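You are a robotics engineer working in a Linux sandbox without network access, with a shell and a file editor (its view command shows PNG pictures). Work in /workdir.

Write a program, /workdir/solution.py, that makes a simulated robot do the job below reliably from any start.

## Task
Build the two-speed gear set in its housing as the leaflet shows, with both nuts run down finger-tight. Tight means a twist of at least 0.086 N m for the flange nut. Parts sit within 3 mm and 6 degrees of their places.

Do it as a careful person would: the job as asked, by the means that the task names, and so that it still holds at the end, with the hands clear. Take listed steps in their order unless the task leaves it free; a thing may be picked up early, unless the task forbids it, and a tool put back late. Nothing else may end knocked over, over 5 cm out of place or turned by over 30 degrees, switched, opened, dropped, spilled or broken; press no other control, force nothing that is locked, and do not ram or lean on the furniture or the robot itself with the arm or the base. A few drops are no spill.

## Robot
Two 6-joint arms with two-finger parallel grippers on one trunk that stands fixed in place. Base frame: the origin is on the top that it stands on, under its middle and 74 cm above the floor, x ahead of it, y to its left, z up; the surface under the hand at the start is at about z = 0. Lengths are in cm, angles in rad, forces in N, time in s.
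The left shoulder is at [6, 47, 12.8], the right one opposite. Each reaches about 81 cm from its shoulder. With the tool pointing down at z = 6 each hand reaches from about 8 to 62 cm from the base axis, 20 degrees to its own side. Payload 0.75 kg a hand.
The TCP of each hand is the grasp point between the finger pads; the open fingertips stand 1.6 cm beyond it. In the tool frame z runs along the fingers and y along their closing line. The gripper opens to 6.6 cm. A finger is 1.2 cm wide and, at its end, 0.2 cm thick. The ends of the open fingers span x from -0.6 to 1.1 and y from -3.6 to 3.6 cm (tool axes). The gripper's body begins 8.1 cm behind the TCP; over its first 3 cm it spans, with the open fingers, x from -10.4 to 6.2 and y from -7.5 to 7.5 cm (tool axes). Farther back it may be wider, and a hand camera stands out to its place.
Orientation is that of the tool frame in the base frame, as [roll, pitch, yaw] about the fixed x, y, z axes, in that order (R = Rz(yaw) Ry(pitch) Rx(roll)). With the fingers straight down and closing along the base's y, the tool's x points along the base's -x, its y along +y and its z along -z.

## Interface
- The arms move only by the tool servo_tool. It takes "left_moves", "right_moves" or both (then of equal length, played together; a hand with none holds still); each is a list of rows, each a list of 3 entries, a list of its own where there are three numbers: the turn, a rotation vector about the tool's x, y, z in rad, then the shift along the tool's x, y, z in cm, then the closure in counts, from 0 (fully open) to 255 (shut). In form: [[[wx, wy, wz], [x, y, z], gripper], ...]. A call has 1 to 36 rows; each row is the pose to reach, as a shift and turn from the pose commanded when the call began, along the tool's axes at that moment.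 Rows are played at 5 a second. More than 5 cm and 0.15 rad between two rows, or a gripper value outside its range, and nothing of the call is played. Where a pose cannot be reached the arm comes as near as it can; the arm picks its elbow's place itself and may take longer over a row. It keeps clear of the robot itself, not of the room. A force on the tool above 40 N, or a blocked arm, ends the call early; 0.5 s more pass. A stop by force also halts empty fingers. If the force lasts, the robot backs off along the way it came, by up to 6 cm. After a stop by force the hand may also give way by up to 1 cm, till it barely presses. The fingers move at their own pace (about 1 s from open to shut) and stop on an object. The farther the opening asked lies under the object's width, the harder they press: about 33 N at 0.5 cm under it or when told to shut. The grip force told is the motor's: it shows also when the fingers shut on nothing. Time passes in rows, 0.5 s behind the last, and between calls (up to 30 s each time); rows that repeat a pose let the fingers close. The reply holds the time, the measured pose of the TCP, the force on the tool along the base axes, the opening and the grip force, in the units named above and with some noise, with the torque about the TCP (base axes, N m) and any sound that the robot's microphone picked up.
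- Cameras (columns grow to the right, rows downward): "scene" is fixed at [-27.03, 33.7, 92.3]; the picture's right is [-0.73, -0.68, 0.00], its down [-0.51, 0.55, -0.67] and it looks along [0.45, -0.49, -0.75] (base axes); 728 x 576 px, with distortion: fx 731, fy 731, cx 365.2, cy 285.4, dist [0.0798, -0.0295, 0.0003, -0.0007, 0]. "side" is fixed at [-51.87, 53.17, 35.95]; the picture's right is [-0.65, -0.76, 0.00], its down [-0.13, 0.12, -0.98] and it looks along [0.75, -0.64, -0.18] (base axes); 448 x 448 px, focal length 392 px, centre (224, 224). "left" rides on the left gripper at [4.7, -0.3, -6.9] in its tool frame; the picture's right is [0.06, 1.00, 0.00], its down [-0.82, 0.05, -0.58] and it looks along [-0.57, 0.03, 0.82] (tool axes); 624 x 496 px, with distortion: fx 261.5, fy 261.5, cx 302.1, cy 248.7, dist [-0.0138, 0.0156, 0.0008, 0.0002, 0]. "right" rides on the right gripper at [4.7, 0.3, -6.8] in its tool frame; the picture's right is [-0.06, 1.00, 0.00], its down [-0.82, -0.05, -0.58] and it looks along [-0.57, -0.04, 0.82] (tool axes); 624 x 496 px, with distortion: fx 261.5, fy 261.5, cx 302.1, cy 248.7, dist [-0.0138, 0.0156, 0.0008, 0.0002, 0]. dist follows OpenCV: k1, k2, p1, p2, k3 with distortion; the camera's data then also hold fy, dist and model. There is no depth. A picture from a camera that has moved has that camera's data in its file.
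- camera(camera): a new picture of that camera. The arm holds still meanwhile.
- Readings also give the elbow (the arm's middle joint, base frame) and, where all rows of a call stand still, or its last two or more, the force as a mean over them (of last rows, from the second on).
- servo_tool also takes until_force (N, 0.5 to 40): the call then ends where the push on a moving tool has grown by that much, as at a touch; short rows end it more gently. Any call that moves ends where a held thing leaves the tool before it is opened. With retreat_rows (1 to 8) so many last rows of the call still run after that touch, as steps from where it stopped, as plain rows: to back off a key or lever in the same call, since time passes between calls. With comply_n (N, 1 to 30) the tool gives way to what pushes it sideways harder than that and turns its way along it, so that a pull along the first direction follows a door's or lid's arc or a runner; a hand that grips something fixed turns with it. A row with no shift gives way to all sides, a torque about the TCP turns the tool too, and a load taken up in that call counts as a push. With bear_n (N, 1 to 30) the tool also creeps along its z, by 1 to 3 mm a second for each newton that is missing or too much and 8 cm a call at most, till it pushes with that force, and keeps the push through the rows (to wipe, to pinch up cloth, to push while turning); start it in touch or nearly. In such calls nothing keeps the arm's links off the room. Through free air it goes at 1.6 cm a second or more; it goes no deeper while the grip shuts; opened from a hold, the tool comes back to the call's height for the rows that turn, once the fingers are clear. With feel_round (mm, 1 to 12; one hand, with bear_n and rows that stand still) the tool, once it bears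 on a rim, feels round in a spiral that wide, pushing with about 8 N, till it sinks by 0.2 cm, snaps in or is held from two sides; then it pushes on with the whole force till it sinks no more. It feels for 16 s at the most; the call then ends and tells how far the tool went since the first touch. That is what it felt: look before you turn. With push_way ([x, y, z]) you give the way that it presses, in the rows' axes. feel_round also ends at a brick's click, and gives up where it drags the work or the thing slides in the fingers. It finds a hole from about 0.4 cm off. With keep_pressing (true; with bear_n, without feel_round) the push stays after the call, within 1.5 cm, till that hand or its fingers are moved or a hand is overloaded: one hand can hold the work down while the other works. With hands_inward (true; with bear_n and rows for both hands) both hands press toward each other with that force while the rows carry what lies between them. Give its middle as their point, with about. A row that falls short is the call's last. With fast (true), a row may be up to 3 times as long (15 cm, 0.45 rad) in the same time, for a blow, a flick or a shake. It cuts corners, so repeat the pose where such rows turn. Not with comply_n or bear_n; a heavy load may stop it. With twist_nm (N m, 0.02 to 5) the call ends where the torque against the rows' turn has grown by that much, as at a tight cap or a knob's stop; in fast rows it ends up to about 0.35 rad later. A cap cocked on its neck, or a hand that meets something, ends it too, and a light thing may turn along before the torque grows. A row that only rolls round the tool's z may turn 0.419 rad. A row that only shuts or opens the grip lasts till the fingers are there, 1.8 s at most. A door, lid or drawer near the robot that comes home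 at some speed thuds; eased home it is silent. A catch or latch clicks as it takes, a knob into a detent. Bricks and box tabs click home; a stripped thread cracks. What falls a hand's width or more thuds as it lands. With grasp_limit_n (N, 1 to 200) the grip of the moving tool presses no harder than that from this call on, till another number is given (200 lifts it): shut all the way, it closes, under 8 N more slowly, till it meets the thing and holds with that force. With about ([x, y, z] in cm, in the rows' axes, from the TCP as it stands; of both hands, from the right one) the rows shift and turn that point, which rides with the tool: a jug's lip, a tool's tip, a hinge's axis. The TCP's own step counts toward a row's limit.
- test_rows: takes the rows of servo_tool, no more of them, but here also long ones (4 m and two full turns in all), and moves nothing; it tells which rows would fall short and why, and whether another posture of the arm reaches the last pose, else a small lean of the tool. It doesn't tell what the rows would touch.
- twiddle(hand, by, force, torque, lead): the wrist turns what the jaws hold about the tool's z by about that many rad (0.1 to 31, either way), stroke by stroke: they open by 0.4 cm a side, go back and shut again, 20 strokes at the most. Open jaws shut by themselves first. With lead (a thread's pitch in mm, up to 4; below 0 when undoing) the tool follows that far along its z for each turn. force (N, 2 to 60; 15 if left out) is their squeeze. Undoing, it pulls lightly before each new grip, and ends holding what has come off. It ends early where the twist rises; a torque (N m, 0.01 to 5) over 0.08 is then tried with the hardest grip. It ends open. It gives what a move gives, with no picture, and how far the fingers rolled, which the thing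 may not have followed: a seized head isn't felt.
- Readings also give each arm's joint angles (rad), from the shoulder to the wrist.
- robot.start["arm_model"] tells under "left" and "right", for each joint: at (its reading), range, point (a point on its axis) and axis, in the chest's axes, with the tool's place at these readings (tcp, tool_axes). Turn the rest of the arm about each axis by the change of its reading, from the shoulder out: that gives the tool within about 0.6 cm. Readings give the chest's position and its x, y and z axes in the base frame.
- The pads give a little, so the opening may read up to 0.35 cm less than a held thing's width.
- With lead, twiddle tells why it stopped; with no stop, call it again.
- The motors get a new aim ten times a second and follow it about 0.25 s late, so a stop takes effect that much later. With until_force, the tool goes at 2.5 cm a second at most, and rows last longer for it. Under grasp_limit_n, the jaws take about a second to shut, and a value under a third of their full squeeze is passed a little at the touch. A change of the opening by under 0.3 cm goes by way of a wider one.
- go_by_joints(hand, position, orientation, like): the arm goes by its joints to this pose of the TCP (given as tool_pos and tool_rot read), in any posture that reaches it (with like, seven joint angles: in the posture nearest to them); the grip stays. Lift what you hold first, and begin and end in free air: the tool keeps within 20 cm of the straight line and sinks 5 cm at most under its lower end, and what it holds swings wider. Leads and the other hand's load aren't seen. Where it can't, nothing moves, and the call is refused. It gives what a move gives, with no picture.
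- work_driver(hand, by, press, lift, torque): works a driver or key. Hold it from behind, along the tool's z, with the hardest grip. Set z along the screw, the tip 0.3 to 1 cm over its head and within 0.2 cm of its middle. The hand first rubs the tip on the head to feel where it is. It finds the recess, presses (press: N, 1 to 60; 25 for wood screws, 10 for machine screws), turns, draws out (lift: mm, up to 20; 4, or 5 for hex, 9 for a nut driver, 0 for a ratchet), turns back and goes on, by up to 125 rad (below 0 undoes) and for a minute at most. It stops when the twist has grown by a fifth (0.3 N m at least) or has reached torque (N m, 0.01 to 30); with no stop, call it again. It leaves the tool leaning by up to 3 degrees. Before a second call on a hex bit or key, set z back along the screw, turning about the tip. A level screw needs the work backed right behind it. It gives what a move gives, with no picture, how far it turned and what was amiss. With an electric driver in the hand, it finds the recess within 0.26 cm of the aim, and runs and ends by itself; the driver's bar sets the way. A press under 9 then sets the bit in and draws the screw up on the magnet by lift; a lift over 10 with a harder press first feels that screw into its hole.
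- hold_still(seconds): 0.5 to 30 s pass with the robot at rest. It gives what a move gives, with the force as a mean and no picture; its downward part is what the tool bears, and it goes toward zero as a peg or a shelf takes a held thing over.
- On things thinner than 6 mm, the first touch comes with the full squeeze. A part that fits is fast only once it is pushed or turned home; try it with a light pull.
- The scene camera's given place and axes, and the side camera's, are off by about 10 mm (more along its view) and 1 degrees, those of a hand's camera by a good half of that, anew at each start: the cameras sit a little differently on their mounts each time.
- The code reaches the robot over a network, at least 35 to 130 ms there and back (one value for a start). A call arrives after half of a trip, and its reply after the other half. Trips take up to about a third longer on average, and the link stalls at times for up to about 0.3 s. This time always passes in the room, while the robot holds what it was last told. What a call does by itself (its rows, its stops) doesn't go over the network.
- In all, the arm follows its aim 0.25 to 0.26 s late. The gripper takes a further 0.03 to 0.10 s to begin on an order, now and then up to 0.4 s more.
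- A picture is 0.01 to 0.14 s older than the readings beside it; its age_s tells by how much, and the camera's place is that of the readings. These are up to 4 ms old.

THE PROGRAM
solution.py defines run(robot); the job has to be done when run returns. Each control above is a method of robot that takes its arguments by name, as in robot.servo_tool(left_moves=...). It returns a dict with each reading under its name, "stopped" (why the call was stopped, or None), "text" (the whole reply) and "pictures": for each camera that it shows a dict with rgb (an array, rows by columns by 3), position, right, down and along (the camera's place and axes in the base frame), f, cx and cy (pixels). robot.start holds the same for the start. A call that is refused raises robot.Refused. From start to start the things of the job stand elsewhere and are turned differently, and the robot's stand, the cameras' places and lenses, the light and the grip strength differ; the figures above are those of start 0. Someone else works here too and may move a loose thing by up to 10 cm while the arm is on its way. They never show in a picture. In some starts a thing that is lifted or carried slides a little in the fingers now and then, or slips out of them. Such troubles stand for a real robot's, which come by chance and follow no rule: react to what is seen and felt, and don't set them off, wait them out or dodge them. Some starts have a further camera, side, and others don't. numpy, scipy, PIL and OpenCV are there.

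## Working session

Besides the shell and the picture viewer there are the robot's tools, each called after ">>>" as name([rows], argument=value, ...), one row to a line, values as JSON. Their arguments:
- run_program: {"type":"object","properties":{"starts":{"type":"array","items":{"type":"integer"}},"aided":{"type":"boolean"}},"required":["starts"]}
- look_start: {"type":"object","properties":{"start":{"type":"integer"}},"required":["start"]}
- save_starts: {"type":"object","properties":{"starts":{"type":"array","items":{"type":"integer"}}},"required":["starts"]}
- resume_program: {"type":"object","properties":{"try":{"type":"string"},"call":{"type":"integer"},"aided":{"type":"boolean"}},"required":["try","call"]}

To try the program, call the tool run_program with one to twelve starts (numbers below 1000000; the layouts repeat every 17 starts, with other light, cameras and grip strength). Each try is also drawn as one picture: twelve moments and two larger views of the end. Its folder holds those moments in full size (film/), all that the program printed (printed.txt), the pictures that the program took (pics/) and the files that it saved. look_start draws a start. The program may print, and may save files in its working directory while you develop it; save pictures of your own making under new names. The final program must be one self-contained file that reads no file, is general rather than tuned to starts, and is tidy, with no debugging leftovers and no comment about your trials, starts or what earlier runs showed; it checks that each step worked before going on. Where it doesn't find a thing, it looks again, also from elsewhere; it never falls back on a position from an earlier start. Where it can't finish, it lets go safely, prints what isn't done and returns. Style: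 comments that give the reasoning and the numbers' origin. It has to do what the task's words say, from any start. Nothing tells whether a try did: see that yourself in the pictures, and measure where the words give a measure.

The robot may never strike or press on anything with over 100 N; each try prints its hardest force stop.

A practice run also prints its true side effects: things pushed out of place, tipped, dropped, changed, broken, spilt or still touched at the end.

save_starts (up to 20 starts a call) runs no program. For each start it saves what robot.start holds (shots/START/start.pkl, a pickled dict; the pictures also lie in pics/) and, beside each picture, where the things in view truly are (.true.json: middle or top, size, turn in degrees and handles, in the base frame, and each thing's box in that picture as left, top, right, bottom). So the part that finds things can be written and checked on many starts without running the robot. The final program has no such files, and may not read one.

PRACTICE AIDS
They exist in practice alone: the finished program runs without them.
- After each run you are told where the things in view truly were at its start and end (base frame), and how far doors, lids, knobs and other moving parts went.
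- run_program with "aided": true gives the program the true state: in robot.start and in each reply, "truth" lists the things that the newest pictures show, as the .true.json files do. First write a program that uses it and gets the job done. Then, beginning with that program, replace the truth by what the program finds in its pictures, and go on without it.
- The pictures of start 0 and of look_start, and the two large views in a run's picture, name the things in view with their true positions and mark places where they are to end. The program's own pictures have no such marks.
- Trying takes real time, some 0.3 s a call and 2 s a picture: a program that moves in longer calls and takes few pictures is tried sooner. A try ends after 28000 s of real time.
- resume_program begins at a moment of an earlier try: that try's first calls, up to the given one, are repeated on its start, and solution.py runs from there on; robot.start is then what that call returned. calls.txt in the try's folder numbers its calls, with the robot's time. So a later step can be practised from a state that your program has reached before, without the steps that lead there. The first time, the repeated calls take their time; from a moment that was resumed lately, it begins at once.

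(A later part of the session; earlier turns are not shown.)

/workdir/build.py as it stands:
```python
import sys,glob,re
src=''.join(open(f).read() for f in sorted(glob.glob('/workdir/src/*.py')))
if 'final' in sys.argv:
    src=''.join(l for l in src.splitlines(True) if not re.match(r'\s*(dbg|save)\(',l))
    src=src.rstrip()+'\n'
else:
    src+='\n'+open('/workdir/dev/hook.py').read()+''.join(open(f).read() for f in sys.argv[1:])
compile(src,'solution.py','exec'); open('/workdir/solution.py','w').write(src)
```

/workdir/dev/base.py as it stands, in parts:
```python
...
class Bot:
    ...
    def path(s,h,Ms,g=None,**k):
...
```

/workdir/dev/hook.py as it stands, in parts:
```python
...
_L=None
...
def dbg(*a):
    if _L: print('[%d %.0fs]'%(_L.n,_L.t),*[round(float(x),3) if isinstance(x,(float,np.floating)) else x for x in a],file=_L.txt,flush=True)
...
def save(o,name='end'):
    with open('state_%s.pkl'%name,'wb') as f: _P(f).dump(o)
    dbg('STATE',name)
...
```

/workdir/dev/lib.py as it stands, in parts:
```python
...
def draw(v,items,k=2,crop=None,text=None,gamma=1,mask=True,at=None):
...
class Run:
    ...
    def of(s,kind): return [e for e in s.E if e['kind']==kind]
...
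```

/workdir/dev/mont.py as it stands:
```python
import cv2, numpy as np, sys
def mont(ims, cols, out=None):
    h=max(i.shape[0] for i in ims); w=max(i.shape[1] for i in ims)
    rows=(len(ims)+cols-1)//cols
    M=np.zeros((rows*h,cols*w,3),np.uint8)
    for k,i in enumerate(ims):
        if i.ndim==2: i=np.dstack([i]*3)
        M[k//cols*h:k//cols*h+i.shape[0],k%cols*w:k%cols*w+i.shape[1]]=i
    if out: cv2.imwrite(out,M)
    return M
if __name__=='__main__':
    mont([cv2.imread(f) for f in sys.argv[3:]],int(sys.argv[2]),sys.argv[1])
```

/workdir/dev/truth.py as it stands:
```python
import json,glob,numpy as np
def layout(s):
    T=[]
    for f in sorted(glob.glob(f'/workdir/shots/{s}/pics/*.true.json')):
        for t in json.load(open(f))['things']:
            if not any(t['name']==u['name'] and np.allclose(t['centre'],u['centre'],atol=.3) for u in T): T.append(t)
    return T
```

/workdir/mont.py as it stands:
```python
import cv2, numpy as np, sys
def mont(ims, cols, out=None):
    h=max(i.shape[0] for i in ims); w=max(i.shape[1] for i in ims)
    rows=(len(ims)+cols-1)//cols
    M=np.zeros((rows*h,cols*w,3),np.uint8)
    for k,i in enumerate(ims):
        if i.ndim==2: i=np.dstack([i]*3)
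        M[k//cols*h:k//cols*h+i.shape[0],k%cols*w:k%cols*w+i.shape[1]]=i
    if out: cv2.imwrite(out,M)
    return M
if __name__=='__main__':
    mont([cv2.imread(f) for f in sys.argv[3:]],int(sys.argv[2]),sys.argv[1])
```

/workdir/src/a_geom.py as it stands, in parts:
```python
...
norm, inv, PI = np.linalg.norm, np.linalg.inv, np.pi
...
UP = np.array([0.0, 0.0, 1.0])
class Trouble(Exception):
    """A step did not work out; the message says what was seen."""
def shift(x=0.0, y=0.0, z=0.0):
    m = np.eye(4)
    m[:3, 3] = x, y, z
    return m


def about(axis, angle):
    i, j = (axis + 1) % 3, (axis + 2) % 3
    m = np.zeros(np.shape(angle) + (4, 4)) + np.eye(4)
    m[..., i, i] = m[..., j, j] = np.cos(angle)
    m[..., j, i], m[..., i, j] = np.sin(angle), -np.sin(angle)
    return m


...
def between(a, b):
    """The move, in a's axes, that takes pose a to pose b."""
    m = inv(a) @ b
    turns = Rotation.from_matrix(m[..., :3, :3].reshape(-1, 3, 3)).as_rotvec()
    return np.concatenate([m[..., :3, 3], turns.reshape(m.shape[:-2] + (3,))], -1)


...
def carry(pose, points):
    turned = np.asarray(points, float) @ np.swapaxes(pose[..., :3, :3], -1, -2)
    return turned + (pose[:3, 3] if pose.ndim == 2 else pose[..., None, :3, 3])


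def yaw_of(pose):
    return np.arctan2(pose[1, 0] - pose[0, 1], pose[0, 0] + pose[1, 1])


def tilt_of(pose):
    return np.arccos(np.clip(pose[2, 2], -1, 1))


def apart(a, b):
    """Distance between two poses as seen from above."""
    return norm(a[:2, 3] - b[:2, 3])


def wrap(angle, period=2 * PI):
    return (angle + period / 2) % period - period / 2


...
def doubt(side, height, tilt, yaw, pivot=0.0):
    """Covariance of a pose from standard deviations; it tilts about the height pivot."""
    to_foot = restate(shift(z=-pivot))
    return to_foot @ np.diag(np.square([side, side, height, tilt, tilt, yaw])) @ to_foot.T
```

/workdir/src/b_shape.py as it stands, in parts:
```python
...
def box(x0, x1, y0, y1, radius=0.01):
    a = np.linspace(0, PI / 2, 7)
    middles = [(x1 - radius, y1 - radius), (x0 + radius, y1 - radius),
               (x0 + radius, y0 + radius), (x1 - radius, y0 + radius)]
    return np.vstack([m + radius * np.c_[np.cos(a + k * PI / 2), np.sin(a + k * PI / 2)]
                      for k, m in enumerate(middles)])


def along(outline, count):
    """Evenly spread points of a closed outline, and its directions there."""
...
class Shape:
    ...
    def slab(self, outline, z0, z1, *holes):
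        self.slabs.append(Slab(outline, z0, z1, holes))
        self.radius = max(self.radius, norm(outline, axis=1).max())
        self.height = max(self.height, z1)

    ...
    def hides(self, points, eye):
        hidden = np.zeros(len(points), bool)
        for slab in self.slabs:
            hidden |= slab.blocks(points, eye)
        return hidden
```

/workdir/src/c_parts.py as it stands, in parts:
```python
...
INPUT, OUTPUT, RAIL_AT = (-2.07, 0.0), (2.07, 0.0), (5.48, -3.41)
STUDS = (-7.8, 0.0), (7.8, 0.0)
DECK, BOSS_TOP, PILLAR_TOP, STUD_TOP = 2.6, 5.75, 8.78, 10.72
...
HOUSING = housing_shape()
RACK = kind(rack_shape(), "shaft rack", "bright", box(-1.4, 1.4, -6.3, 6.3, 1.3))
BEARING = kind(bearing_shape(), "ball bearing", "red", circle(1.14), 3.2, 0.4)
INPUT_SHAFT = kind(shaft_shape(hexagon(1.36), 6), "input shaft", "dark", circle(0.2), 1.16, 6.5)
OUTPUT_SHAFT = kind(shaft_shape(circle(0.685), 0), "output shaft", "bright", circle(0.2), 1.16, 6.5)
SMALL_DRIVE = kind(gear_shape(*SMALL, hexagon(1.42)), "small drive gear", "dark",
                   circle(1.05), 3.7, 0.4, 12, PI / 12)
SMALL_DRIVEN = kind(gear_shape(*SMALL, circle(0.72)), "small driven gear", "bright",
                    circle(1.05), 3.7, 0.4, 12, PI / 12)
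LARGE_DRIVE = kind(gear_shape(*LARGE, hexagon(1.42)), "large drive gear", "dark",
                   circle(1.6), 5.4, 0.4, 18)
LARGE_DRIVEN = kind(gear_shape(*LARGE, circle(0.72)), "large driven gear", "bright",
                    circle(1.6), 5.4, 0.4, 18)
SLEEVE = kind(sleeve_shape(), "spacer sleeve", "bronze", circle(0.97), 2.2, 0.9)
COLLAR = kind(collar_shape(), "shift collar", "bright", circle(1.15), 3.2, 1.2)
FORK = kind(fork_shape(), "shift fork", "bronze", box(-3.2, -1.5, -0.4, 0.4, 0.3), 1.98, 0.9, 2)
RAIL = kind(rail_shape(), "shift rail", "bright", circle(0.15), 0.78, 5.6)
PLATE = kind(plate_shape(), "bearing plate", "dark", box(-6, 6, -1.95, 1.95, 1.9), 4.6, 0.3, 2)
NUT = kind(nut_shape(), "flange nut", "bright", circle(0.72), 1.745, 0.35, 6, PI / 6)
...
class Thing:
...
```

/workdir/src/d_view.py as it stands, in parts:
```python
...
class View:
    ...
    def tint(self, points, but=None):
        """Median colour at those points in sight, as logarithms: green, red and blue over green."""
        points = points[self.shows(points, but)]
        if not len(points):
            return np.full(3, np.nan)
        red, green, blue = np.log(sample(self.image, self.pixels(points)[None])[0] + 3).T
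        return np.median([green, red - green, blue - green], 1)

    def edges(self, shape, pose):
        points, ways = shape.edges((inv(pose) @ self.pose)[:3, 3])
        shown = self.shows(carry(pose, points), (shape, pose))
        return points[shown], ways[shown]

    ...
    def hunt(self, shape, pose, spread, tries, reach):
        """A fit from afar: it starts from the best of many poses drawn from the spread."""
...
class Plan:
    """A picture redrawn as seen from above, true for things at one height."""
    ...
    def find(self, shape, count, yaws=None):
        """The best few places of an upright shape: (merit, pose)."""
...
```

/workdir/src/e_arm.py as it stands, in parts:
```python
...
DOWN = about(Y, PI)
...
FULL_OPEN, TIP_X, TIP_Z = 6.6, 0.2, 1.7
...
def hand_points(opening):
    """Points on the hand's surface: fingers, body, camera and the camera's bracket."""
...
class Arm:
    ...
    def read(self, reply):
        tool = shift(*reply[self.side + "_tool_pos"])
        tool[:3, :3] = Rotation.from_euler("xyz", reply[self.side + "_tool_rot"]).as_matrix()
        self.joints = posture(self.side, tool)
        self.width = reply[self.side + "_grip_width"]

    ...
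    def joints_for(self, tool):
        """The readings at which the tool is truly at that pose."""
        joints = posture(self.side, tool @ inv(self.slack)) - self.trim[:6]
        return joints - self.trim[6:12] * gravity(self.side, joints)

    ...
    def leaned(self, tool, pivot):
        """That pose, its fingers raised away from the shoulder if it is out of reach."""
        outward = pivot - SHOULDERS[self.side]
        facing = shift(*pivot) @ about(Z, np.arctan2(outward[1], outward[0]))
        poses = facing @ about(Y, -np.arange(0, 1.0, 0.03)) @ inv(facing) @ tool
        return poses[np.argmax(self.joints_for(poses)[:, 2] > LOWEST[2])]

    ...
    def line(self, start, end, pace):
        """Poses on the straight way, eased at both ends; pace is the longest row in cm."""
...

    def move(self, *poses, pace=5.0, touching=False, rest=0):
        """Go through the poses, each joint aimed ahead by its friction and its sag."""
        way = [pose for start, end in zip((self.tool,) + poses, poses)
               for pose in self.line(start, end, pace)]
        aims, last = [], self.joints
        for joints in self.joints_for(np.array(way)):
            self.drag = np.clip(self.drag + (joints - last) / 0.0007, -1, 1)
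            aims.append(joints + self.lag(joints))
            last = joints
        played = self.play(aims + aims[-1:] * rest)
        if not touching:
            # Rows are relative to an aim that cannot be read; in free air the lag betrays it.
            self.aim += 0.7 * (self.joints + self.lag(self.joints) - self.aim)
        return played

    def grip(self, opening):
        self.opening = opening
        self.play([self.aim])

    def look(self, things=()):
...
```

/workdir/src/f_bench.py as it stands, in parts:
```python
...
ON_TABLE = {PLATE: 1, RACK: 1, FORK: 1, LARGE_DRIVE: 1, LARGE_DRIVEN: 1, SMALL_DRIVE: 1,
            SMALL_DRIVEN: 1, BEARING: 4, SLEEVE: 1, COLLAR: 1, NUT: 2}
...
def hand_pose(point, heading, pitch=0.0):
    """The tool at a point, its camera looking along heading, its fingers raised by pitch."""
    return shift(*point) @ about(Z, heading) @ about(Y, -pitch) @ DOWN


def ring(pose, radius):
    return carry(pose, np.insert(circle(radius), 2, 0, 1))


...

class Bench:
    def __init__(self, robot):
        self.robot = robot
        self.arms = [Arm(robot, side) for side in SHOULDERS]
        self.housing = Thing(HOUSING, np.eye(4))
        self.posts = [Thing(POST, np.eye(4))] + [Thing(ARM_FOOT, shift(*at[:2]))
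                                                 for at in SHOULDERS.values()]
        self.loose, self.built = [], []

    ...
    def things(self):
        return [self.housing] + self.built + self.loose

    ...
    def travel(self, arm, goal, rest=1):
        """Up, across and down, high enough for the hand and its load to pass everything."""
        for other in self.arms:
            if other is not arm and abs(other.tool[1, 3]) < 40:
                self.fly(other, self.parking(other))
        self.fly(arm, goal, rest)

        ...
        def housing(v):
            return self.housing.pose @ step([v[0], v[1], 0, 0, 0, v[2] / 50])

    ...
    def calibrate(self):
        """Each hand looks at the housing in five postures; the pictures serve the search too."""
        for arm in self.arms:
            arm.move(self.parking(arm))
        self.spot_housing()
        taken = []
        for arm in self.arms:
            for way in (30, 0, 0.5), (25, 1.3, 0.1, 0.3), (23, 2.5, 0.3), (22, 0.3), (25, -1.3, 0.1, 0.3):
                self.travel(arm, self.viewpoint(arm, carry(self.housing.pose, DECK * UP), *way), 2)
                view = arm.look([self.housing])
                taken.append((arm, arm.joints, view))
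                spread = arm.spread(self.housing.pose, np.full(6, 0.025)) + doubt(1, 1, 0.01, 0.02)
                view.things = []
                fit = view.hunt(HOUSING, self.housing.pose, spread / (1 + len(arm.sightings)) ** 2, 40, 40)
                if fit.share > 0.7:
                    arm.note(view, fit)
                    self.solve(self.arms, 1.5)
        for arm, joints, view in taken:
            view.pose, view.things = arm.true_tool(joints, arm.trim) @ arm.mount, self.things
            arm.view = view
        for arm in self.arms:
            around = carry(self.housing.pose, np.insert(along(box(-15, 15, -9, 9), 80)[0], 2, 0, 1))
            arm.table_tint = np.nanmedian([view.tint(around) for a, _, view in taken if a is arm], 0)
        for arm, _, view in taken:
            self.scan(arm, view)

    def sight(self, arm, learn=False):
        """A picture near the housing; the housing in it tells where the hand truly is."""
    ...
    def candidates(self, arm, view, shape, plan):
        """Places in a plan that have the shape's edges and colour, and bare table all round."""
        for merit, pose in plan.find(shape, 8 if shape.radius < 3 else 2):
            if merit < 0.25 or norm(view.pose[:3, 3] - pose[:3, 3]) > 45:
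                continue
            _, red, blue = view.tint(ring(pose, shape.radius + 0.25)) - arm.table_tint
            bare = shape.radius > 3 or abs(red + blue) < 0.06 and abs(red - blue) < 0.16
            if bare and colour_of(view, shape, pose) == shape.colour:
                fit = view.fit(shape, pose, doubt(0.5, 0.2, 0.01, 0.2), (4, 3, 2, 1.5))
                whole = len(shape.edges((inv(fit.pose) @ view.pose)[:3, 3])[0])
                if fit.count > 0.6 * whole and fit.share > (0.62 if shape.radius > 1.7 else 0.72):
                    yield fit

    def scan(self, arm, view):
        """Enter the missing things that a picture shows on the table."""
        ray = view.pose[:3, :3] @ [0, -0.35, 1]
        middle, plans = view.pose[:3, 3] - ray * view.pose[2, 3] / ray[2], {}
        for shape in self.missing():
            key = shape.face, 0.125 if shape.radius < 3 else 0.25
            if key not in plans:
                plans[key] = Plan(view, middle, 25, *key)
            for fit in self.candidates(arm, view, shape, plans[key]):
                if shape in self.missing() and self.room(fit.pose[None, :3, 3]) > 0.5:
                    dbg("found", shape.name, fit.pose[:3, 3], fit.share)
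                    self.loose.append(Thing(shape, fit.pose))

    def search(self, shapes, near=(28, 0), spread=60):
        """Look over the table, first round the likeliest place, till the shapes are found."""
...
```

```bash
cd /workdir && python - <<'E'
p='src/f_bench.py'; s=open(p).read()
a=s.index('def ring('); b=s.index('class Bench')
s=s[:a]+'''def ground_tint(view, shape, pose, gap):
    """The colour of the ground just outside a shape."""
    corners = np.vstack([slab.outline for slab in shape.slabs]).astype(np.float32)
    points, ways = along(cv2.convexHull(corners)[:, 0], 60)
    points = np.insert(points + gap * ways[:, ::-1] * [1, -1], 2, 0, 1)
    return view.tint(carry(pose, points[~shape.hides(points, (inv(pose) @ view.pose)[:3, 3])]))


def colour_of(view, shape, pose):
    """A part's colour, judged against the table round it so that the light cancels."""
    light, red, blue = (view.tint(carry(pose, shape.patch), (shape, pose))
                        - ground_tint(view, shape, pose, 1.2))
    if max(red, -blue) > 0.22:
        return "red" if red > -blue else "bronze"
    # Black and grey parts stay bluish even where they glare.
    return "bright" if light - 3 * blue > -0.35 else "dark"


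'''+s[b:]
a=s.index('        for merit, pose in plan.find(shape, 8'); b=s.index('    def scan(')
s=s[:a]+'''        def looks_right(pose):
            _, red, blue = ground_tint(view, shape, pose, 0.1 + 0.15 * shape.radius) - arm.table_tint
            return (abs(red + blue) < 0.06 and abs(red - blue) < 0.16
                    and colour_of(view, shape, pose) == shape.colour)

        for merit, pose in plan.find(shape, 8 if shape.radius < 3 else 2):
            if merit > 0.25 and norm(view.pose[:3, 3] - pose[:3, 3]) < 45 and looks_right(pose):
                fit = view.fit(shape, pose, doubt(0.5, 0.2, 0.01, 0.2), (4, 3, 2, 1.5))
                whole = len(shape.edges((inv(fit.pose) @ view.pose)[:3, 3])[0])
                least = 0.62 if 1.7 < shape.radius < 3 else 0.72
                if fit.count > 0.6 * whole and fit.share > least and looks_right(fit.pose):
                    yield fit

'''+s[b:]
s=s.replace('''            around = carry(self.housing.pose, np.insert(along(box(-15, 15, -9, 9), 80)[0], 2, 0, 1))
            arm.table_tint = np.nanmedian([view.tint(around) for a, _, view in taken if a is arm], 0)
''','''            arm.table_tint = np.nanmedian([ground_tint(view, HOUSING, self.housing.pose, 2.5)
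                                           for own, _, view in taken if own is arm], 0)
''')
open(p,'w').write(s)
p='src/e_arm.py'; s=open(p).read()
s=s.replace('''    def move(self, *poses, pace=5.0, touching=False, rest=0):
        """Go through the poses, each joint aimed ahead by its friction and its sag."""
        way = [pose for start, end in zip((self.tool,) + poses, poses)
               for pose in self.line(start, end, pace)]
''','''    def move(self, *poses, pace=5.0, **how):
        return self.follow([pose for start, end in zip((self.tool,) + poses, poses)
                            for pose in self.line(start, end, pace)], **how)

    def follow(self, way, touching=False, rest=0):
        """One row to each pose, every joint aimed ahead by its friction and its sag."""
''')
open(p,'w').write(s)
E
cat > src/g_job.py <<'E'
# ---------------------------------------------------------------------------
# The job
# ---------------------------------------------------------------------------

# at: the axis in the housing; gates: the heights at which the part's foot must find its way
# into or onto something; seat: the height at which its foot ends.
Step = namedtuple("Step", "shape at gates seat")
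SHAFT_TOP, BODY_TOP = 10.5, 8.35
LEAFLET = [
    Step(BEARING, INPUT, [DECK], 2.2),
    Step(BEARING, OUTPUT, [DECK], 2.2),
    Step(INPUT_SHAFT, INPUT, [3.2], 2.3),
    Step(OUTPUT_SHAFT, OUTPUT, [3.2], 2.3),
    Step(SMALL_DRIVE, INPUT, [SHAFT_TOP, BODY_TOP], 3.6),
    Step(LARGE_DRIVEN, OUTPUT, [SHAFT_TOP, BODY_TOP, 4.8], 3.6),
    Step(SLEEVE, INPUT, [SHAFT_TOP, BODY_TOP], 5.0),
    Step(COLLAR, OUTPUT, [SHAFT_TOP, BODY_TOP], 5.0),
    Step(FORK, RAIL_AT, [BOSS_TOP], BOSS_TOP),
    Step(RAIL, RAIL_AT, [8.15, BOSS_TOP], 3.7),
    Step(LARGE_DRIVE, INPUT, [SHAFT_TOP, BODY_TOP], 7.0),
    Step(SMALL_DRIVEN, OUTPUT, [SHAFT_TOP, BODY_TOP], 7.0),
    Step(PLATE, (0, 0), [STUD_TOP], PILLAR_TOP),
    Step(BEARING, INPUT, [SHAFT_TOP], 9.38),
    Step(BEARING, OUTPUT, [SHAFT_TOP], 9.38),
    Step(NUT, STUDS[0], [STUD_TOP], 9.78),
    Step(NUT, STUDS[1], [STUD_TOP], 9.78),
]

# grasp: the tool in the part's frame; goal: the part's pose at the end.
Move = namedtuple("Move", "cost arm thing grasp goal")


def grasps(shape, pitch):
    """The tool in the part's frame, for each heading."""
    height = shape.grip_height + 0.3 * abs(pitch)
    return hand_pose((0, 0, height), shape.headings, pitch) @ shift(-TIP_X, 0, -TIP_Z)


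class Job(Bench):
    def strain(self, arm, tools, thing, opening):
        """How ill each tool pose suits the arm; 100 or more where it cannot be."""
        joints = arm.joints_for(tools)
        margin = np.minimum(arm.margin(tools), arm.margin(shift(z=1.5) @ tools))
        cost = 100.0 * (margin < 0) + 3 * np.maximum(0.3 - margin, 0) + 0.04 * joints[:, 5] ** 2
        within = margin >= 0
        if within.any():
            points = carry(tools[within], hand_points(opening))
            room = self.room(points, thing)
            # The leaflet leans back somewhere behind the parts, so the hand may not overhang them.
            behind = max(tools[0, 0, 3] + 3.5, 44) + 0.6 * points[..., 2] - points[..., 0]
            cost[within] += (100 * (room < 0.05) + 0.4 / np.maximum(room, 0.05)
                             + 0.5 * np.maximum(1 - behind.min(1), 0))
        return cost

    def best_move(self, thing, goal, top, arms=None, any_yaw=False):
        """The arm and the grasp that best suit both the part's place and its goal."""
        shape, moves = thing.shape, []
        count = len(shape.headings)
        turns = np.arange(count) - np.arange(count)[:, None]
        wrong_yaw = 0 if any_yaw else 1000 * (turns * shape.fold % count != 0)
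        pitches = [0] if shape is NUT else [0, 0.15, -0.15, 0.3, -0.3, 0.45, -0.45, 0.6]
        for pitch, arm in itertools.product(pitches, arms or self.arms):
            slant = 2 * abs(pitch) + 4 * pitch ** 2
            if any(move.cost < slant + 0.2 for move in moves):
                break
            grips = grasps(shape, pitch)
            pick = self.strain(arm, thing.pose @ grips, thing, min(shape.width + 1.6, FULL_OPEN))
            place = self.strain(arm, goal @ grips, thing, shape.width + 0.5)
            place += 100 * (arm.margin(shift(z=top + 0.5 - goal[2, 3]) @ goal @ grips) < 0)
            cost = pick[:, None] + place + wrong_yaw + slant
            i, j = np.unravel_index(cost.argmin(), cost.shape)
            moves.append(Move(cost[i, j], arm, thing, grips[i],
                              goal @ about(Z, turns[i, j] * 2 * PI / count)))
        return min(moves, key=lambda move: move.cost)

    def sort_rack(self):
        """Tell which of the rack's three holes holds which shaft, and which the rail."""
        rack = next(thing for thing in self.loose if thing.shape is RACK)
        arm = self.arms[int(rack.pose[1, 3] < 0)]
        heading = wrap(yaw_of(rack.pose), PI)
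        point = carry(rack.pose, 4 * UP)
        arm.opening = FULL_OPEN
        self.travel(arm, arm.leaned(hand_pose(point, heading, 0.45) @ shift(-2, 0, -13), point))
        view = arm.look(self.things)
        rack.pose = view.hunt(RACK, rack.pose, doubt(0.5, 0.2, 0.01, 0.03), 3, 16).pose
        holes = [rack.pose @ shift(y=y) for y in (-5, 0, 5)]
        holes.sort(key=lambda hole: view.tint(carry(hole, np.outer(np.linspace(3, 7, 20), UP)))[0])
        holes[1:] = sorted(holes[1:], key=lambda hole: view.fit(
            RAIL, hole @ shift(z=0.4), doubt(0.03, 0.03, 0.01, 0.01)).share - view.fit(
            OUTPUT_SHAFT, hole @ shift(z=0.9), doubt(0.03, 0.03, 0.01, 0.01)).share)
        self.racked = {}
        for shape, hole, foot in zip((INPUT_SHAFT, OUTPUT_SHAFT, RAIL), holes, (0.9, 0.9, 0.4)):
            self.loose.append(Thing(shape, hole @ shift(z=foot)))
            self.racked[self.loose[-1]] = rack

    def examine(self, arm, thing, reach):
        """Measure a loose part from close by, and tell whether it is still there."""
        view = arm.look(self.things)
        shape = thing.shape
        if thing in self.racked:
            rack = self.racked[thing]
            fit = view.hunt(RACK, rack.pose, doubt(0.2, 0.1, 0.005, 0.01), 2, 10)
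            if fit.share > 0.6:
                for other in list(self.racked) + [rack]:
                    other.pose = fit.pose @ inv(rack.pose) @ other.pose
            fits = [view.fit(shape, thing.pose, doubt(0.03, 0.03, 0.005, 0.001, 0.5), (3, 2, 1.5))]
        elif reach:
            view.things.remove(thing)
            plan = Plan(view, thing.pose[:3, 3], reach + shape.radius, shape.face, 0.125)
            fits = [fit for fit in self.candidates(arm, view, shape, plan)
                    if self.room(fit.pose[None, :3, 3], thing) > 0.5]
        else:
            fits = [view.hunt(shape, thing.pose, doubt(0.3, 0.08, 0.005, 0.03), 1, 12)]
        dbg("  examine", [(round(float(fit.share), 2), fit.count, between(thing.pose, fit.pose)) for fit in fits])
        if not fits:
            return False
        fit = min(fits, key=lambda fit: apart(fit.pose, thing.pose))
        if fit.share < 0.45:
            return False
        # Of the poses that look alike, keep the one nearest to the old, for the grasp's sake.
        change = yaw_of(fit.pose) - yaw_of(thing.pose)
        thing.pose = fit.pose @ about(Z, (wrap(change, 2 * PI / shape.fold) if shape.fold else 0) - change)
        return True

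    def pick(self, move):
        arm, thing, shape = move.arm, move.thing, move.thing.shape
        planned = thing.pose
        arm.opening = FULL_OPEN
        above = shift(z=4 + 0.5 * shape.radius) @ planned @ move.grasp @ shift(-1)
        self.travel(arm, arm.leaned(above, planned[:3, 3]))
        if not self.examine(arm, thing, 6):
            self.loose.remove(thing)
            raise Trouble(f"the {shape.name} is not where it was seen")
        if apart(thing.pose, planned) > 1.5:
            raise Trouble(f"the {shape.name} has moved")
        arm.opening = min(shape.width + 1.6, FULL_OPEN)
        tool = thing.pose @ move.grasp
        arm.move(shift(z=shape.height - shape.grip_height + 0.8) @ tool, tool, pace=2.5, rest=1)
        if not self.examine(arm, thing, 0):
            raise Trouble(f"the {shape.name} is not between the fingers")
        for _ in range(3):
            off = between(arm.tool, thing.pose @ move.grasp)
            dbg("  grasp off", off * [10, 10, 10, 1e3, 1e3, 1e3])
            if (abs(off[:3]) < [0.12, 0.12, 0.1]).all():
                break
            arm.move(thing.pose @ move.grasp)
        arm.hold = inv(arm.tool) @ thing.pose
        arm.grip(0)
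        dbg("  gripped", arm.width, between(inv(move.grasp), arm.hold) * [10, 10, 10, 1e3, 1e3, 1e3])
        if not -0.4 < arm.width - shape.width < 0.3:
            arm.grip(min(shape.width + 1.6, FULL_OPEN))
            raise Trouble(f"the fingers missed the {shape.name}")
        arm.hold[1, 3] -= carry(arm.hold, shape.grip_height * UP)[1]
        self.loose.remove(thing)
        arm.held = thing
        if self.racked.pop(thing, None):
            arm.move(shift(z=2.2) @ arm.tool, pace=0.5)

    def watch(self, arm, spread, learn=False):
        """Measure the hand against the housing, and the held part against the hand."""
        view = self.sight(arm, learn)
        shape = arm.held.shape
        fit = view.hunt(shape, arm.tool @ arm.hold, doubt(*spread, shape.grip_height), 6, 8)
        dbg("  held", fit.share, fit.count, between(arm.tool @ arm.hold, fit.pose) * [10, 10, 10, 1e3, 1e3, 1e3], arm.width)
        if fit.share > 0.4:
            arm.hold = inv(arm.tool) @ fit.pose

    def bring(self, arm, pose, **how):
        """Move the held part to a pose; gives what is left of the way, in that pose's axes."""
        arm.move(pose @ inv(arm.hold), **how)
        off = between(pose, arm.tool @ arm.hold)
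        dbg("  bring", pose[2, 3], off * [10, 10, 10, 1e3, 1e3, 1e3], arm.width)
        return off

    def line_up(self, arm, pose):
        for _ in range(4):
            for _ in range(3):
                if norm(self.bring(arm, pose, pace=1.0, rest=1)[:2]) < 0.06:
                    break
            self.watch(arm, (0.03, 0.02, 0.01, 0.01))
            off = between(pose, arm.tool @ arm.hold)
            dbg("  lined", off * [10, 10, 10, 1e3, 1e3, 1e3])
            if norm(off[:2]) < 0.08:
                break

    def insert(self, move, task):
        arm, shape, goal = move.arm, move.thing.shape, move.goal

        def at(height):
            return shift(z=height - task.seat) @ goal

        hover = at(task.gates[0] + 1.2)
        self.travel(arm, arm.leaned(hover @ inv(arm.hold), hover[:3, 3]))
        self.watch(arm, (0.1, 0.05, 0.04, 0.05), learn=True)
        self.line_up(arm, at(task.gates[0] + 0.25))
        for depth in [gate - 0.5 for gate in task.gates if gate - 0.5 > task.seat] + [task.seat - 0.3]:
            off = self.bring(arm, at(depth), pace=0.4, touching=True)
            if off[2] + min(depth - task.seat, 0) > 0.25:
                self.watch(arm, (0.1, 0.05, 0.04, 0.05))
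                raise Trouble(f"the {shape.name} does not go in")
        self.watch(arm, (0.1, 0.05, 0.04, 0.05))
        arm.grip(shape.width + 0.6)
        arm.held, move.thing.pose = None, goal
        self.built.append(move.thing)
        arm.move(shift(z=shape.height - shape.grip_height + 2.5) @ arm.tool, pace=1.5, rest=1)
        view = self.sight(arm)
        fit = view.hunt(shape, goal, doubt(0.03, 0.2, 0.02, 0.05), 3, 6)
        dbg("  seated", fit.share, fit.count, between(goal, fit.pose) * [10, 10, 10, 1e3, 1e3, 1e3])
        dbg("  TRUTH", truth_near(goal))

    def do(self, task):
        goal = self.housing.pose @ shift(*task.at, task.seat)
        for _ in range(4):
            self.search([task.shape])
            move = min((self.best_move(thing, goal, task.gates[0], any_yaw=task.shape is INPUT_SHAFT) for thing in self.loose
                        if thing.shape is task.shape), key=lambda move: move.cost)
            dbg("STEP", task.shape.name, move.arm.side, move.cost, "pitch", tilt_of(move.grasp @ DOWN), "place", np.degrees(yaw_of(move.goal @ move.grasp @ DOWN)))
            try:
                self.pick(move)
                break
            except Trouble as trouble:
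                dbg("TROUBLE", trouble)
        self.insert(move, task)


def run(robot):
    job = Job(robot)
    job.calibrate()
    job.search(ON_TABLE)
    job.sort_rack()
    for k, task in enumerate(LEAFLET[:4]):
        save(job, k)
        job.do(task)
    save(job, 4)
E
cat >> dev/hook.py <<'E'
def truth_near(goal,r=1.5):
    return ['%s %s z%s tilt%s yaw%s'%(t['name'],t['centre'][:2],t['foot_top_z'],t['tilt'],t['yaw']) for t in (_L.truth or []) if norm(np.array(t['centre'][:2])-goal[:2,3])<r]
E
python build.py
```

```text
(no output)
```

>>> run_program(starts=[9,15], aided=true)

```text
start 9: the program ran to its end; ended at 172 s after 92 calls; force stops 0; side effects: none; picture: runs/011_start9/film.png
truly, at the start (base frame, cm): ball bearing middle [20.6, 27.8, 0.5], turned 86.0 degrees; ball bearing middle [48.5, 13.4, 0.5], turned -149.0 degrees; ball bearing middle [25.0, 18.6, 0.5], turned -126.0 degrees; ball bearing middle [14.6, 4.0, 0.5], turned -90.0 degrees; input shaft middle [41.0, 27.5, 5.0], turned -25.0 degrees; output shaft middle [41.0, 22.5, 5.0], turned -12.0 degrees; small drive gear middle [13.3, 18.9, 0.7], turned -159.0 degrees; large driven gear middle [33.3, -17.9, 0.7], turned -84.0 degrees; large drive gear middle [39.4, -27.0, 0.7], turned -165.0 degrees; small driven gear middle [46.7, 3.9, 0.7], turned -13.0 degrees; spacer sleeve middle [19.9, -2.0, 1.0], turned 150.0 degrees; grooved shift collar middle [40.7, -36.2, 1.0], turned -83.0 degrees; shift fork middle [11.8, -26.0, 1.2], turned 5.0 degrees; shift rail middle [41.0, 17.5, 3.8], turned 92.0 degrees; bearing plate middle [47.5, -11.9, 0.5], turned 90.0 degrees; flange nut middle [35.2, 32.7, 0.5], turned 43.0 degrees
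truly, at the end (base frame, cm): ball bearing middle [20.6, 27.8, 0.5], turned 86.0 degrees; ball bearing middle [48.5, 13.4, 0.5], turned -149.0 degrees; ball bearing middle [25.0, 18.6, 0.5], turned -126.0 degrees; ball bearing middle [14.6, 4.0, 0.5], turned -90.0 degrees; input shaft middle [41.0, 27.5, 5.0], turned -25.0 degrees; output shaft middle [41.0, 22.5, 5.0], turned -12.0 degrees; small drive gear middle [13.3, 18.9, 0.7], turned -159.0 degrees; large driven gear middle [33.3, -17.9, 0.7], turned -84.0 degrees; large drive gear middle [39.4, -27.0, 0.7], turned -165.0 degrees; small driven gear middle [46.7, 3.9, 0.7], turned -13.0 degrees; spacer sleeve middle [19.9, -2.0, 1.0], turned 150.0 degrees; grooved shift collar middle [40.7, -36.2, 1.0], turned -83.0 degrees; shift fork middle [11.8, -26.0, 1.2], turned 5.0 degrees; shift rail middle [41.0, 17.5, 3.8], turned 92.0 degrees; bearing plate middle [47.5, -11.9, 0.5], turned 90.0 degrees; flange nut middle [35.2, 32.7, 0.5], turned 43.0 degrees
Traceback (most recent call last):
  File "solution.py", line 1425, in run
    try: (globals().get('dev_run') or _run)(_L)
         ~~~~~~~~~~~~~~~~~~~~~~~~~~~~~~~~~~^^^^
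  File "solution.py", line 1358, in run
    job.search(ON_TABLE)
    ~~~~~~~~~~^^^^^^^^^^
  File "solution.py", line 1127, in search
    raise Trouble("not found: " + ", ".join(names))
<run_path>.Trouble: not found: ball bearing
calls 92 sim 172.2 real 237 cpu 33

start 15: the program ran to its end; ended at 131 s after 72 calls; force stops 0; side effects: gs bearing is still touched; picture: runs/011_start15/film.png
truly, at the start (base frame, cm): ball bearing middle [26.3, 17.7, 0.5], turned -66.0 degrees; ball bearing middle [25.7, 41.5, 0.5], turned 41.0 degrees; ball bearing middle [49.3, 14.7, 0.5], turned -120.0 degrees; ball bearing middle [21.4, 31.6, 0.5], turned -40.0 degrees; input shaft middle [41.0, 27.5, 5.0], turned -25.0 degrees; output shaft middle [41.0, 22.5, 5.0], turned -12.0 degrees; small drive gear middle [28.7, 31.0, 0.7], turned 87.0 degrees; large driven gear middle [12.4, -18.8, 0.7], turned 32.0 degrees; large drive gear middle [21.6, -20.2, 0.7], turned 57.0 degrees; small driven gear middle [6.3, 14.3, 0.7], turned 126.0 degrees; spacer sleeve middle [15.1, -5.5, 1.0], turned -38.0 degrees; grooved shift collar middle [47.9, -4.2, 1.0], turned -163.0 degrees; shift fork middle [24.0, -30.2, 1.2], turned -77.0 degrees; shift rail middle [41.0, 17.5, 3.8], turned 92.0 degrees; bearing plate middle [41.8, -19.4, 0.5], turned 10.0 degrees; flange nut middle [50.4, 21.8, 0.5], turned 91.0 degrees
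truly, at the end (base frame, cm): ball bearing middle [26.3, 17.7, 0.5], turned -66.0 degrees; ball bearing middle [31.0, 2.1, 2.9], turned 4.0 degrees; ball bearing middle [49.3, 14.7, 0.5], turned -120.0 degrees; ball bearing middle [21.4, 31.6, 0.5], turned -40.0 degrees; input shaft middle [41.0, 27.5, 5.0], turned -25.0 degrees; output shaft middle [41.0, 22.5, 5.0], turned -12.0 degrees; small drive gear middle [28.7, 31.0, 0.7], turned 87.0 degrees; large driven gear middle [12.4, -18.8, 0.7], turned 32.0 degrees; large drive gear middle [21.6, -20.2, 0.7], turned 57.0 degrees; small driven gear middle [6.3, 14.3, 0.7], turned 126.0 degrees; spacer sleeve middle [15.1, -5.5, 1.0], turned -38.0 degrees; grooved shift collar middle [47.9, -4.2, 1.0], turned -163.0 degrees; shift fork middle [24.0, -30.2, 1.2], turned -77.0 degrees; shift rail middle [41.0, 17.5, 3.8], turned 92.0 degrees; bearing plate middle [41.8, -19.4, 0.5], turned 10.0 degrees; flange nut middle [50.4, 21.8, 0.5], turned 91.0 degrees
Traceback (most recent call last):
  File "solution.py", line 1425, in run
    try: (globals().get('dev_run') or _run)(_L)
         ~~~~~~~~~~~~~~~~~~~~~~~~~~~~~~~~~~^^^^
  File "solution.py", line 1362, in run
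    job.do(task)
    ~~~~~~^^^^^^
  File "solution.py", line 1352, in do
    self.insert(move, task)
    ~~~~~~~~~~~^^^^^^^^^^^^
  File "solution.py", line 1329, in insert
    raise Trouble(f"the {shape.name} does not go in")
<run_path>.Trouble: the ball bearing does not go in
calls 72 sim 130.8 real 199 cpu 34
```

```bash
cd /workdir; cat runs/011_start9/dbg.txt | tr -s ' ' | cut -c1-220
```

```text
[7 7s] fly left [25.63 8.19 23.34] room 5.0 z 17.82 2
[9 12s] fly left [25.67 0.55 19.78] room 5.0 z 23.264 2
[11 17s] fly left [28.39 5.2 17.33] room 4.901 z 19.942 2
[13 21s] fly left [31.06 -1.42 17.45] room 4.012 z 17.059 2
[15 26s] fly left [31.97 4.05 19.78] room 5.0 z 17.964 2
[17 31s] fly left [28. 43.24 18. ] room 5.0 z 19.344 2
[18 35s] fly right [25.05 -9.44 23.36] room 5.0 z 18.08 2
[20 38s] fly right [33.09 -4.12 20.35] room 5.0 z 24.212 2
[22 43s] fly right [27.49 -4.37 17.9 ] room 4.9 z 20.203 2
[24 47s] fly right [31.01 1.3 18.04] room 4.617 z 17.688 2
[26 52s] fly right [26.1 -0.21 20.29] room 5.0 z 18.23 2
[28 56s] found small driven gear [47.03 4.51 0.01] 0.772
[28 56s] found ball bearing [48.94 14.08 -0.12] 0.926
[28 56s] found bearing plate [ 46.91 -11.4 0.37] 0.896
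[28 56s] found shaft rack [56.11 -4.08 0.03] 0.787
[28 56s] found large driven gear [ 33.89 -17.57 0.46] 0.808
[28 56s] found ball bearing [24.91 19.15 -0.13] 0.872
[28 56s] found ball bearing [14.37 4.14 -0.16] 0.933
[28 56s] found flange nut [20.34 28.1 0.1 ] 0.86
[28 56s] found flange nut [20.03 7.85 -0.08] 0.968
[28 56s] found spacer sleeve [19.9 -1.71 -0.17] 0.878
[28 56s] found small drive gear [12.8 19.46 -0.12] 0.629
[28 56s] fly right [ 38. -14.1 23. ] room 5.0 z 19.964 2
[30 69s] found large drive gear [ 40.08 -26.6 -0.1 ] 0.665
[30 69s] found shift collar [ 41.5 -35.76 0.03] 0.913
[30 69s] fly right [ 28. -43.24 18. ] room 5.0 z 23.02 2
[31 72s] fly left [16. 28.2 23. ] room 5.0 z 17.963 2
[33 75s] fly left [28. 43.24 18. ] room 5.0 z 23.023 2
[34 78s] fly right [ 16. -28.2 23. ] room 5.0 z 18.164 2
[36 81s] found shift fork [ 14.7 -25.6 -0.21] 0.857
[36 81s] fly right [ 28. -43.24 18. ] room 5.0 z 22.733 2
[37 84s] fly left [38. 28.2 23. ] room 5.0 z 17.966 2
[39 86s] fly left [28. 43.24 18. ] room 5.0 z 23.07 2
[40 88s] fly right [ 27. -28.2 23. ] room 5.0 z 17.918 2
[42 91s] fly right [ 28. -43.24 18. ] room 5.0 z 22.914 2
[43 94s] fly left [27. 28.2 23. ] room 5.0 z 18.015 2
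[45 97s] fly left [28. 43.24 18. ] room 5.0 z 23.078 2
[46 99s] fly right [ 38. -42.3 23. ] room 5.0 z 18.169 2
[48 101s] fly right [ 16. -14.1 23. ] room 5.0 z 22.945 2
[50 104s] fly right [ 28. -43.24 18. ] room 5.0 z 22.786 2
[51 107s] fly left [38. 14.1 23. ] room 5.0 z 17.952 2
[53 110s] fly left [38. 42.3 23. ] room 5.0 z 23.074 2
[55 113s] fly right [ 27. -42.3 23. ] room 5.0 z 18.143 2
[57 116s] fly left [27. 42.3 23. ] room 5.0 z 22.943 2
[59 118s] fly right [ 16. -14.1 23. ] room 5.0 z 22.933 2
[61 120s] fly right [ 28. -43.24 18. ] room 5.0 z 23.101 2
[62 123s] fly left [16. 14.1 23. ] room 5.0 z 22.79 2
[64 126s] fly left [28. 43.24 18. ] room 5.0 z 22.952 2
[65 128s] fly right [ 38. -28.2 23. ] room 5.0 z 18.137 2
[67 130s] fly right [ 28. -43.24 18. ] room 5.0 z 23.045 2
[68 132s] fly left [16. 14.1 23. ] room 5.0 z 17.903 2
[70 135s] fly left [28. 43.24 18. ] room 5.0 z 23.17 2
[71 138s] fly right [ 38. -14.1 23. ] room 5.0 z 18.008 2
[73 141s] fly right [ 16. -28.2 23. ] room 5.0 z 22.985 2
[75 144s] fly right [ 28. -43.24 18. ] room 5.0 z 22.923 2
[77 148s] fly left [38. 42.3 23. ] room 5.0 z 17.876 2
[79 150s] fly left [16. 42.3 23. ] room 4.148 z 23.071 2
[81 153s] fly right [ 38. -42.3 23. ] room 5.0 z 17.933 2
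[83 156s] fly left [16. 28.2 23. ] room 4.18 z 23.09 2
[85 160s] fly left [28. 43.24 18. ] room 5.0 z 23.064 2
[87 164s] fly right [ 38. -14.1 23. ] room 5.0 z 23.064 2
[89 167s] fly right [ 28. -43.24 18. ] room 5.0 z 23.305 2
[90 169s] fly left [38. 14.1 23. ] room 5.0 z 17.858 2
[92 172s] Traceback (most recent call last):
 File "solution.py", line 1425, in run
 try: (globals().get('dev_run') or _run)(_L)
 ~~~~~~~~~~~~~~~~~~~~~~~~~~~~~~~~~~^^^^
 File "solution.py", line 1358, in run
 job.search(ON_TABLE)
 ~~~~~~~~~~^^^^^^^^^^
 File "solution.py", line 1127, in search
 raise Trouble("not found: " + ", ".join(names))
<run_path>.Trouble: not found: ball bearing
```

```bash
cd /workdir && cat > lg <<'E'
#!/bin/bash
cat /workdir/runs/$1*/dbg.txt | tr -s ' ' | sed 's/\[ /[/g; s/ \]/]/g' | cut -c1-${W:-200}
E
chmod +x lg; ./lg 011_start15 | grep -v fly | head -60; cat > t.py <<'E'
import sys; sys.path.insert(0,'/workdir/dev')
from lib import *
ims=[]
R=Run('011_start9')
for e in R.of('fit'):
    p=e['fit'][0]
    if (e['shape']=='RACK' and e['fit'][1]>.7) or (e['shape'] in('NUT','BEARING') and apart(p,shift(20.5,28))<1.5 and len(ims)<5):
        ims.append(draw(R.view(e),[(globals()[e['shape']],p)],3,360,'%s %s %.2f'%(e['view'],e['shape'],e['fit'][1])))
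R=Run('011_start15'); best={}
for e in R.of('fit'):
    k=e['view'],e['shape']
    if e['stack'][0] in('do','sort_rack') and e['fit'][1]>=best.get(k,e)['fit'][1]: best[k]=e
for e in best.values(): ims.append(draw(R.view(e),[(globals()[e['shape']],e['fit'][0])],1 if e['shape'] in('HOUSING','RACK') else 2.5,360,'%s %s %.2f'%(e['view'],e['shape'],e['fit'][1])))
mont(ims,5,'v/a.png')
E
python t.py
```

```text
[28 55s] found ball bearing [50.25 14.83 -0.06] 0.953
[28 55s] found spacer sleeve [15.68 -5.84 -0.12] 0.959
[28 55s] found shift collar [48.76 -4.18 0.02] 0.948
[28 55s] found flange nut [20.78 -1.13 0.06] 0.902
[28 55s] found bearing plate [42.61 -18.32 0.2] 0.886
[28 55s] found ball bearing [26.94 18.03 -0.16] 0.859
[28 55s] found shaft rack [41.57 22.66 0.3] 0.816
[28 55s] found large drive gear [22.2 -20.29 -0.01] 0.836
[28 55s] found small driven gear [6.66 14.45 0.06] 0.788
[28 55s] found flange nut [50.86 22.29 -0.04] 0.913
[28 55s] found large driven gear [13.16 -18.67 0.22] 0.822
[35 75s] found ball bearing [22.18 31.63 -0.12] 0.96
[35 75s] found ball bearing [26.47 41.72 -0.1] 0.926
[38 81s] found shift fork [25.62 -32.47 -0.15] 0.794
[54 107s] found small drive gear [29.51 31.22 -0.1] 0.669
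[56 109s] STATE 0
[56 109s] STEP ball bearing left 102.73 pitch 0.45 place -14.77
[58 114s] examine [(0.9, 156, array([-0.13, 0.01, -0.17, 0. , -0. , 0.58]))]
[60 116s] examine [(0.67, 156, array([0.06, -0.06, 0.1 , 0. , 0. , 0.01]))]
[60 116s] grasp off [-0.08 -1.64 -1.21 -5.93 -2.88 1.1]
[61 117s] grasp off [0.44 0.27 1.4 0.31 1.84 6.87]
[62 118s] grasp off [-0.04 -0.7 -1.41 2.3 2.86 -1.21]
[64 120s] gripped 3.06 [-0.87 0.59 0.35 1.53 -1.86 3.79]
[66 126s] sight 0.84 269 [0.18 0.63 -1.34 3.4 2.43 -2.63]
[66 126s] held 0.735 136 [-0.65 0.25 0.56 25.77 -26.98 32.85] 3.06
[67 128s] bring 2.85 [0.12 -0.55 0.34 -6.61 -0.7 -11.66] 3.06
[68 128s] sight 0.813 214 [-0.3 0.66 -0.94 3. 1.63 -1.59]
[68 128s] held 0.73 137 [-0. 0. 0.03 1.34 -1.23 1.35] 3.06
[68 128s] lined [0.74 -0.46 0.49 -6.06 -1.43 -9.]
[69 129s] bring 2.85 [-0.42 0.39 -3.85 4.44 5.55 9.67] 3.06
[70 129s] sight 0.789 199 [-0.28 0.28 -1.25 3.49 1.78 -1.01]
[70 129s] held 0.715 137 [0. 0.01 -0.02 0.81 -0.4 1.33] 3.06
[70 129s] lined [-0.14 0.19 -4.14 5.34 5.75 10.21]
[71 131s] bring 1.9 [-0.14 0.19 6.14 -4.63 -6.94 -1.18] 3.06
[72 131s] sight 0.818 192 [-0.49 0.47 -0.88 2.69 1.26 -1.1]
[72 131s] held 0.756 135 [0.08 0.11 0.04 12.51 -9.67 38.8] 3.06
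[72 131s] Traceback (most recent call last):
 File "solution.py", line 1425, in run
 try: (globals().get('dev_run') or _run)(_L)
 ~~~~~~~~~~~~~~~~~~~~~~~~~~~~~~~~~~^^^^
 File "solution.py", line 1362, in run
 job.do(task)
 ~~~~~~^^^^^^
 File "solution.py", line 1352, in do
 self.insert(move, task)
 ~~~~~~~~~~~^^^^^^^^^^^^
 File "solution.py", line 1329, in insert
 raise Trouble(f"the {shape.name} does not go in")
<run_path>.Trouble: the ball bearing does not go in
```

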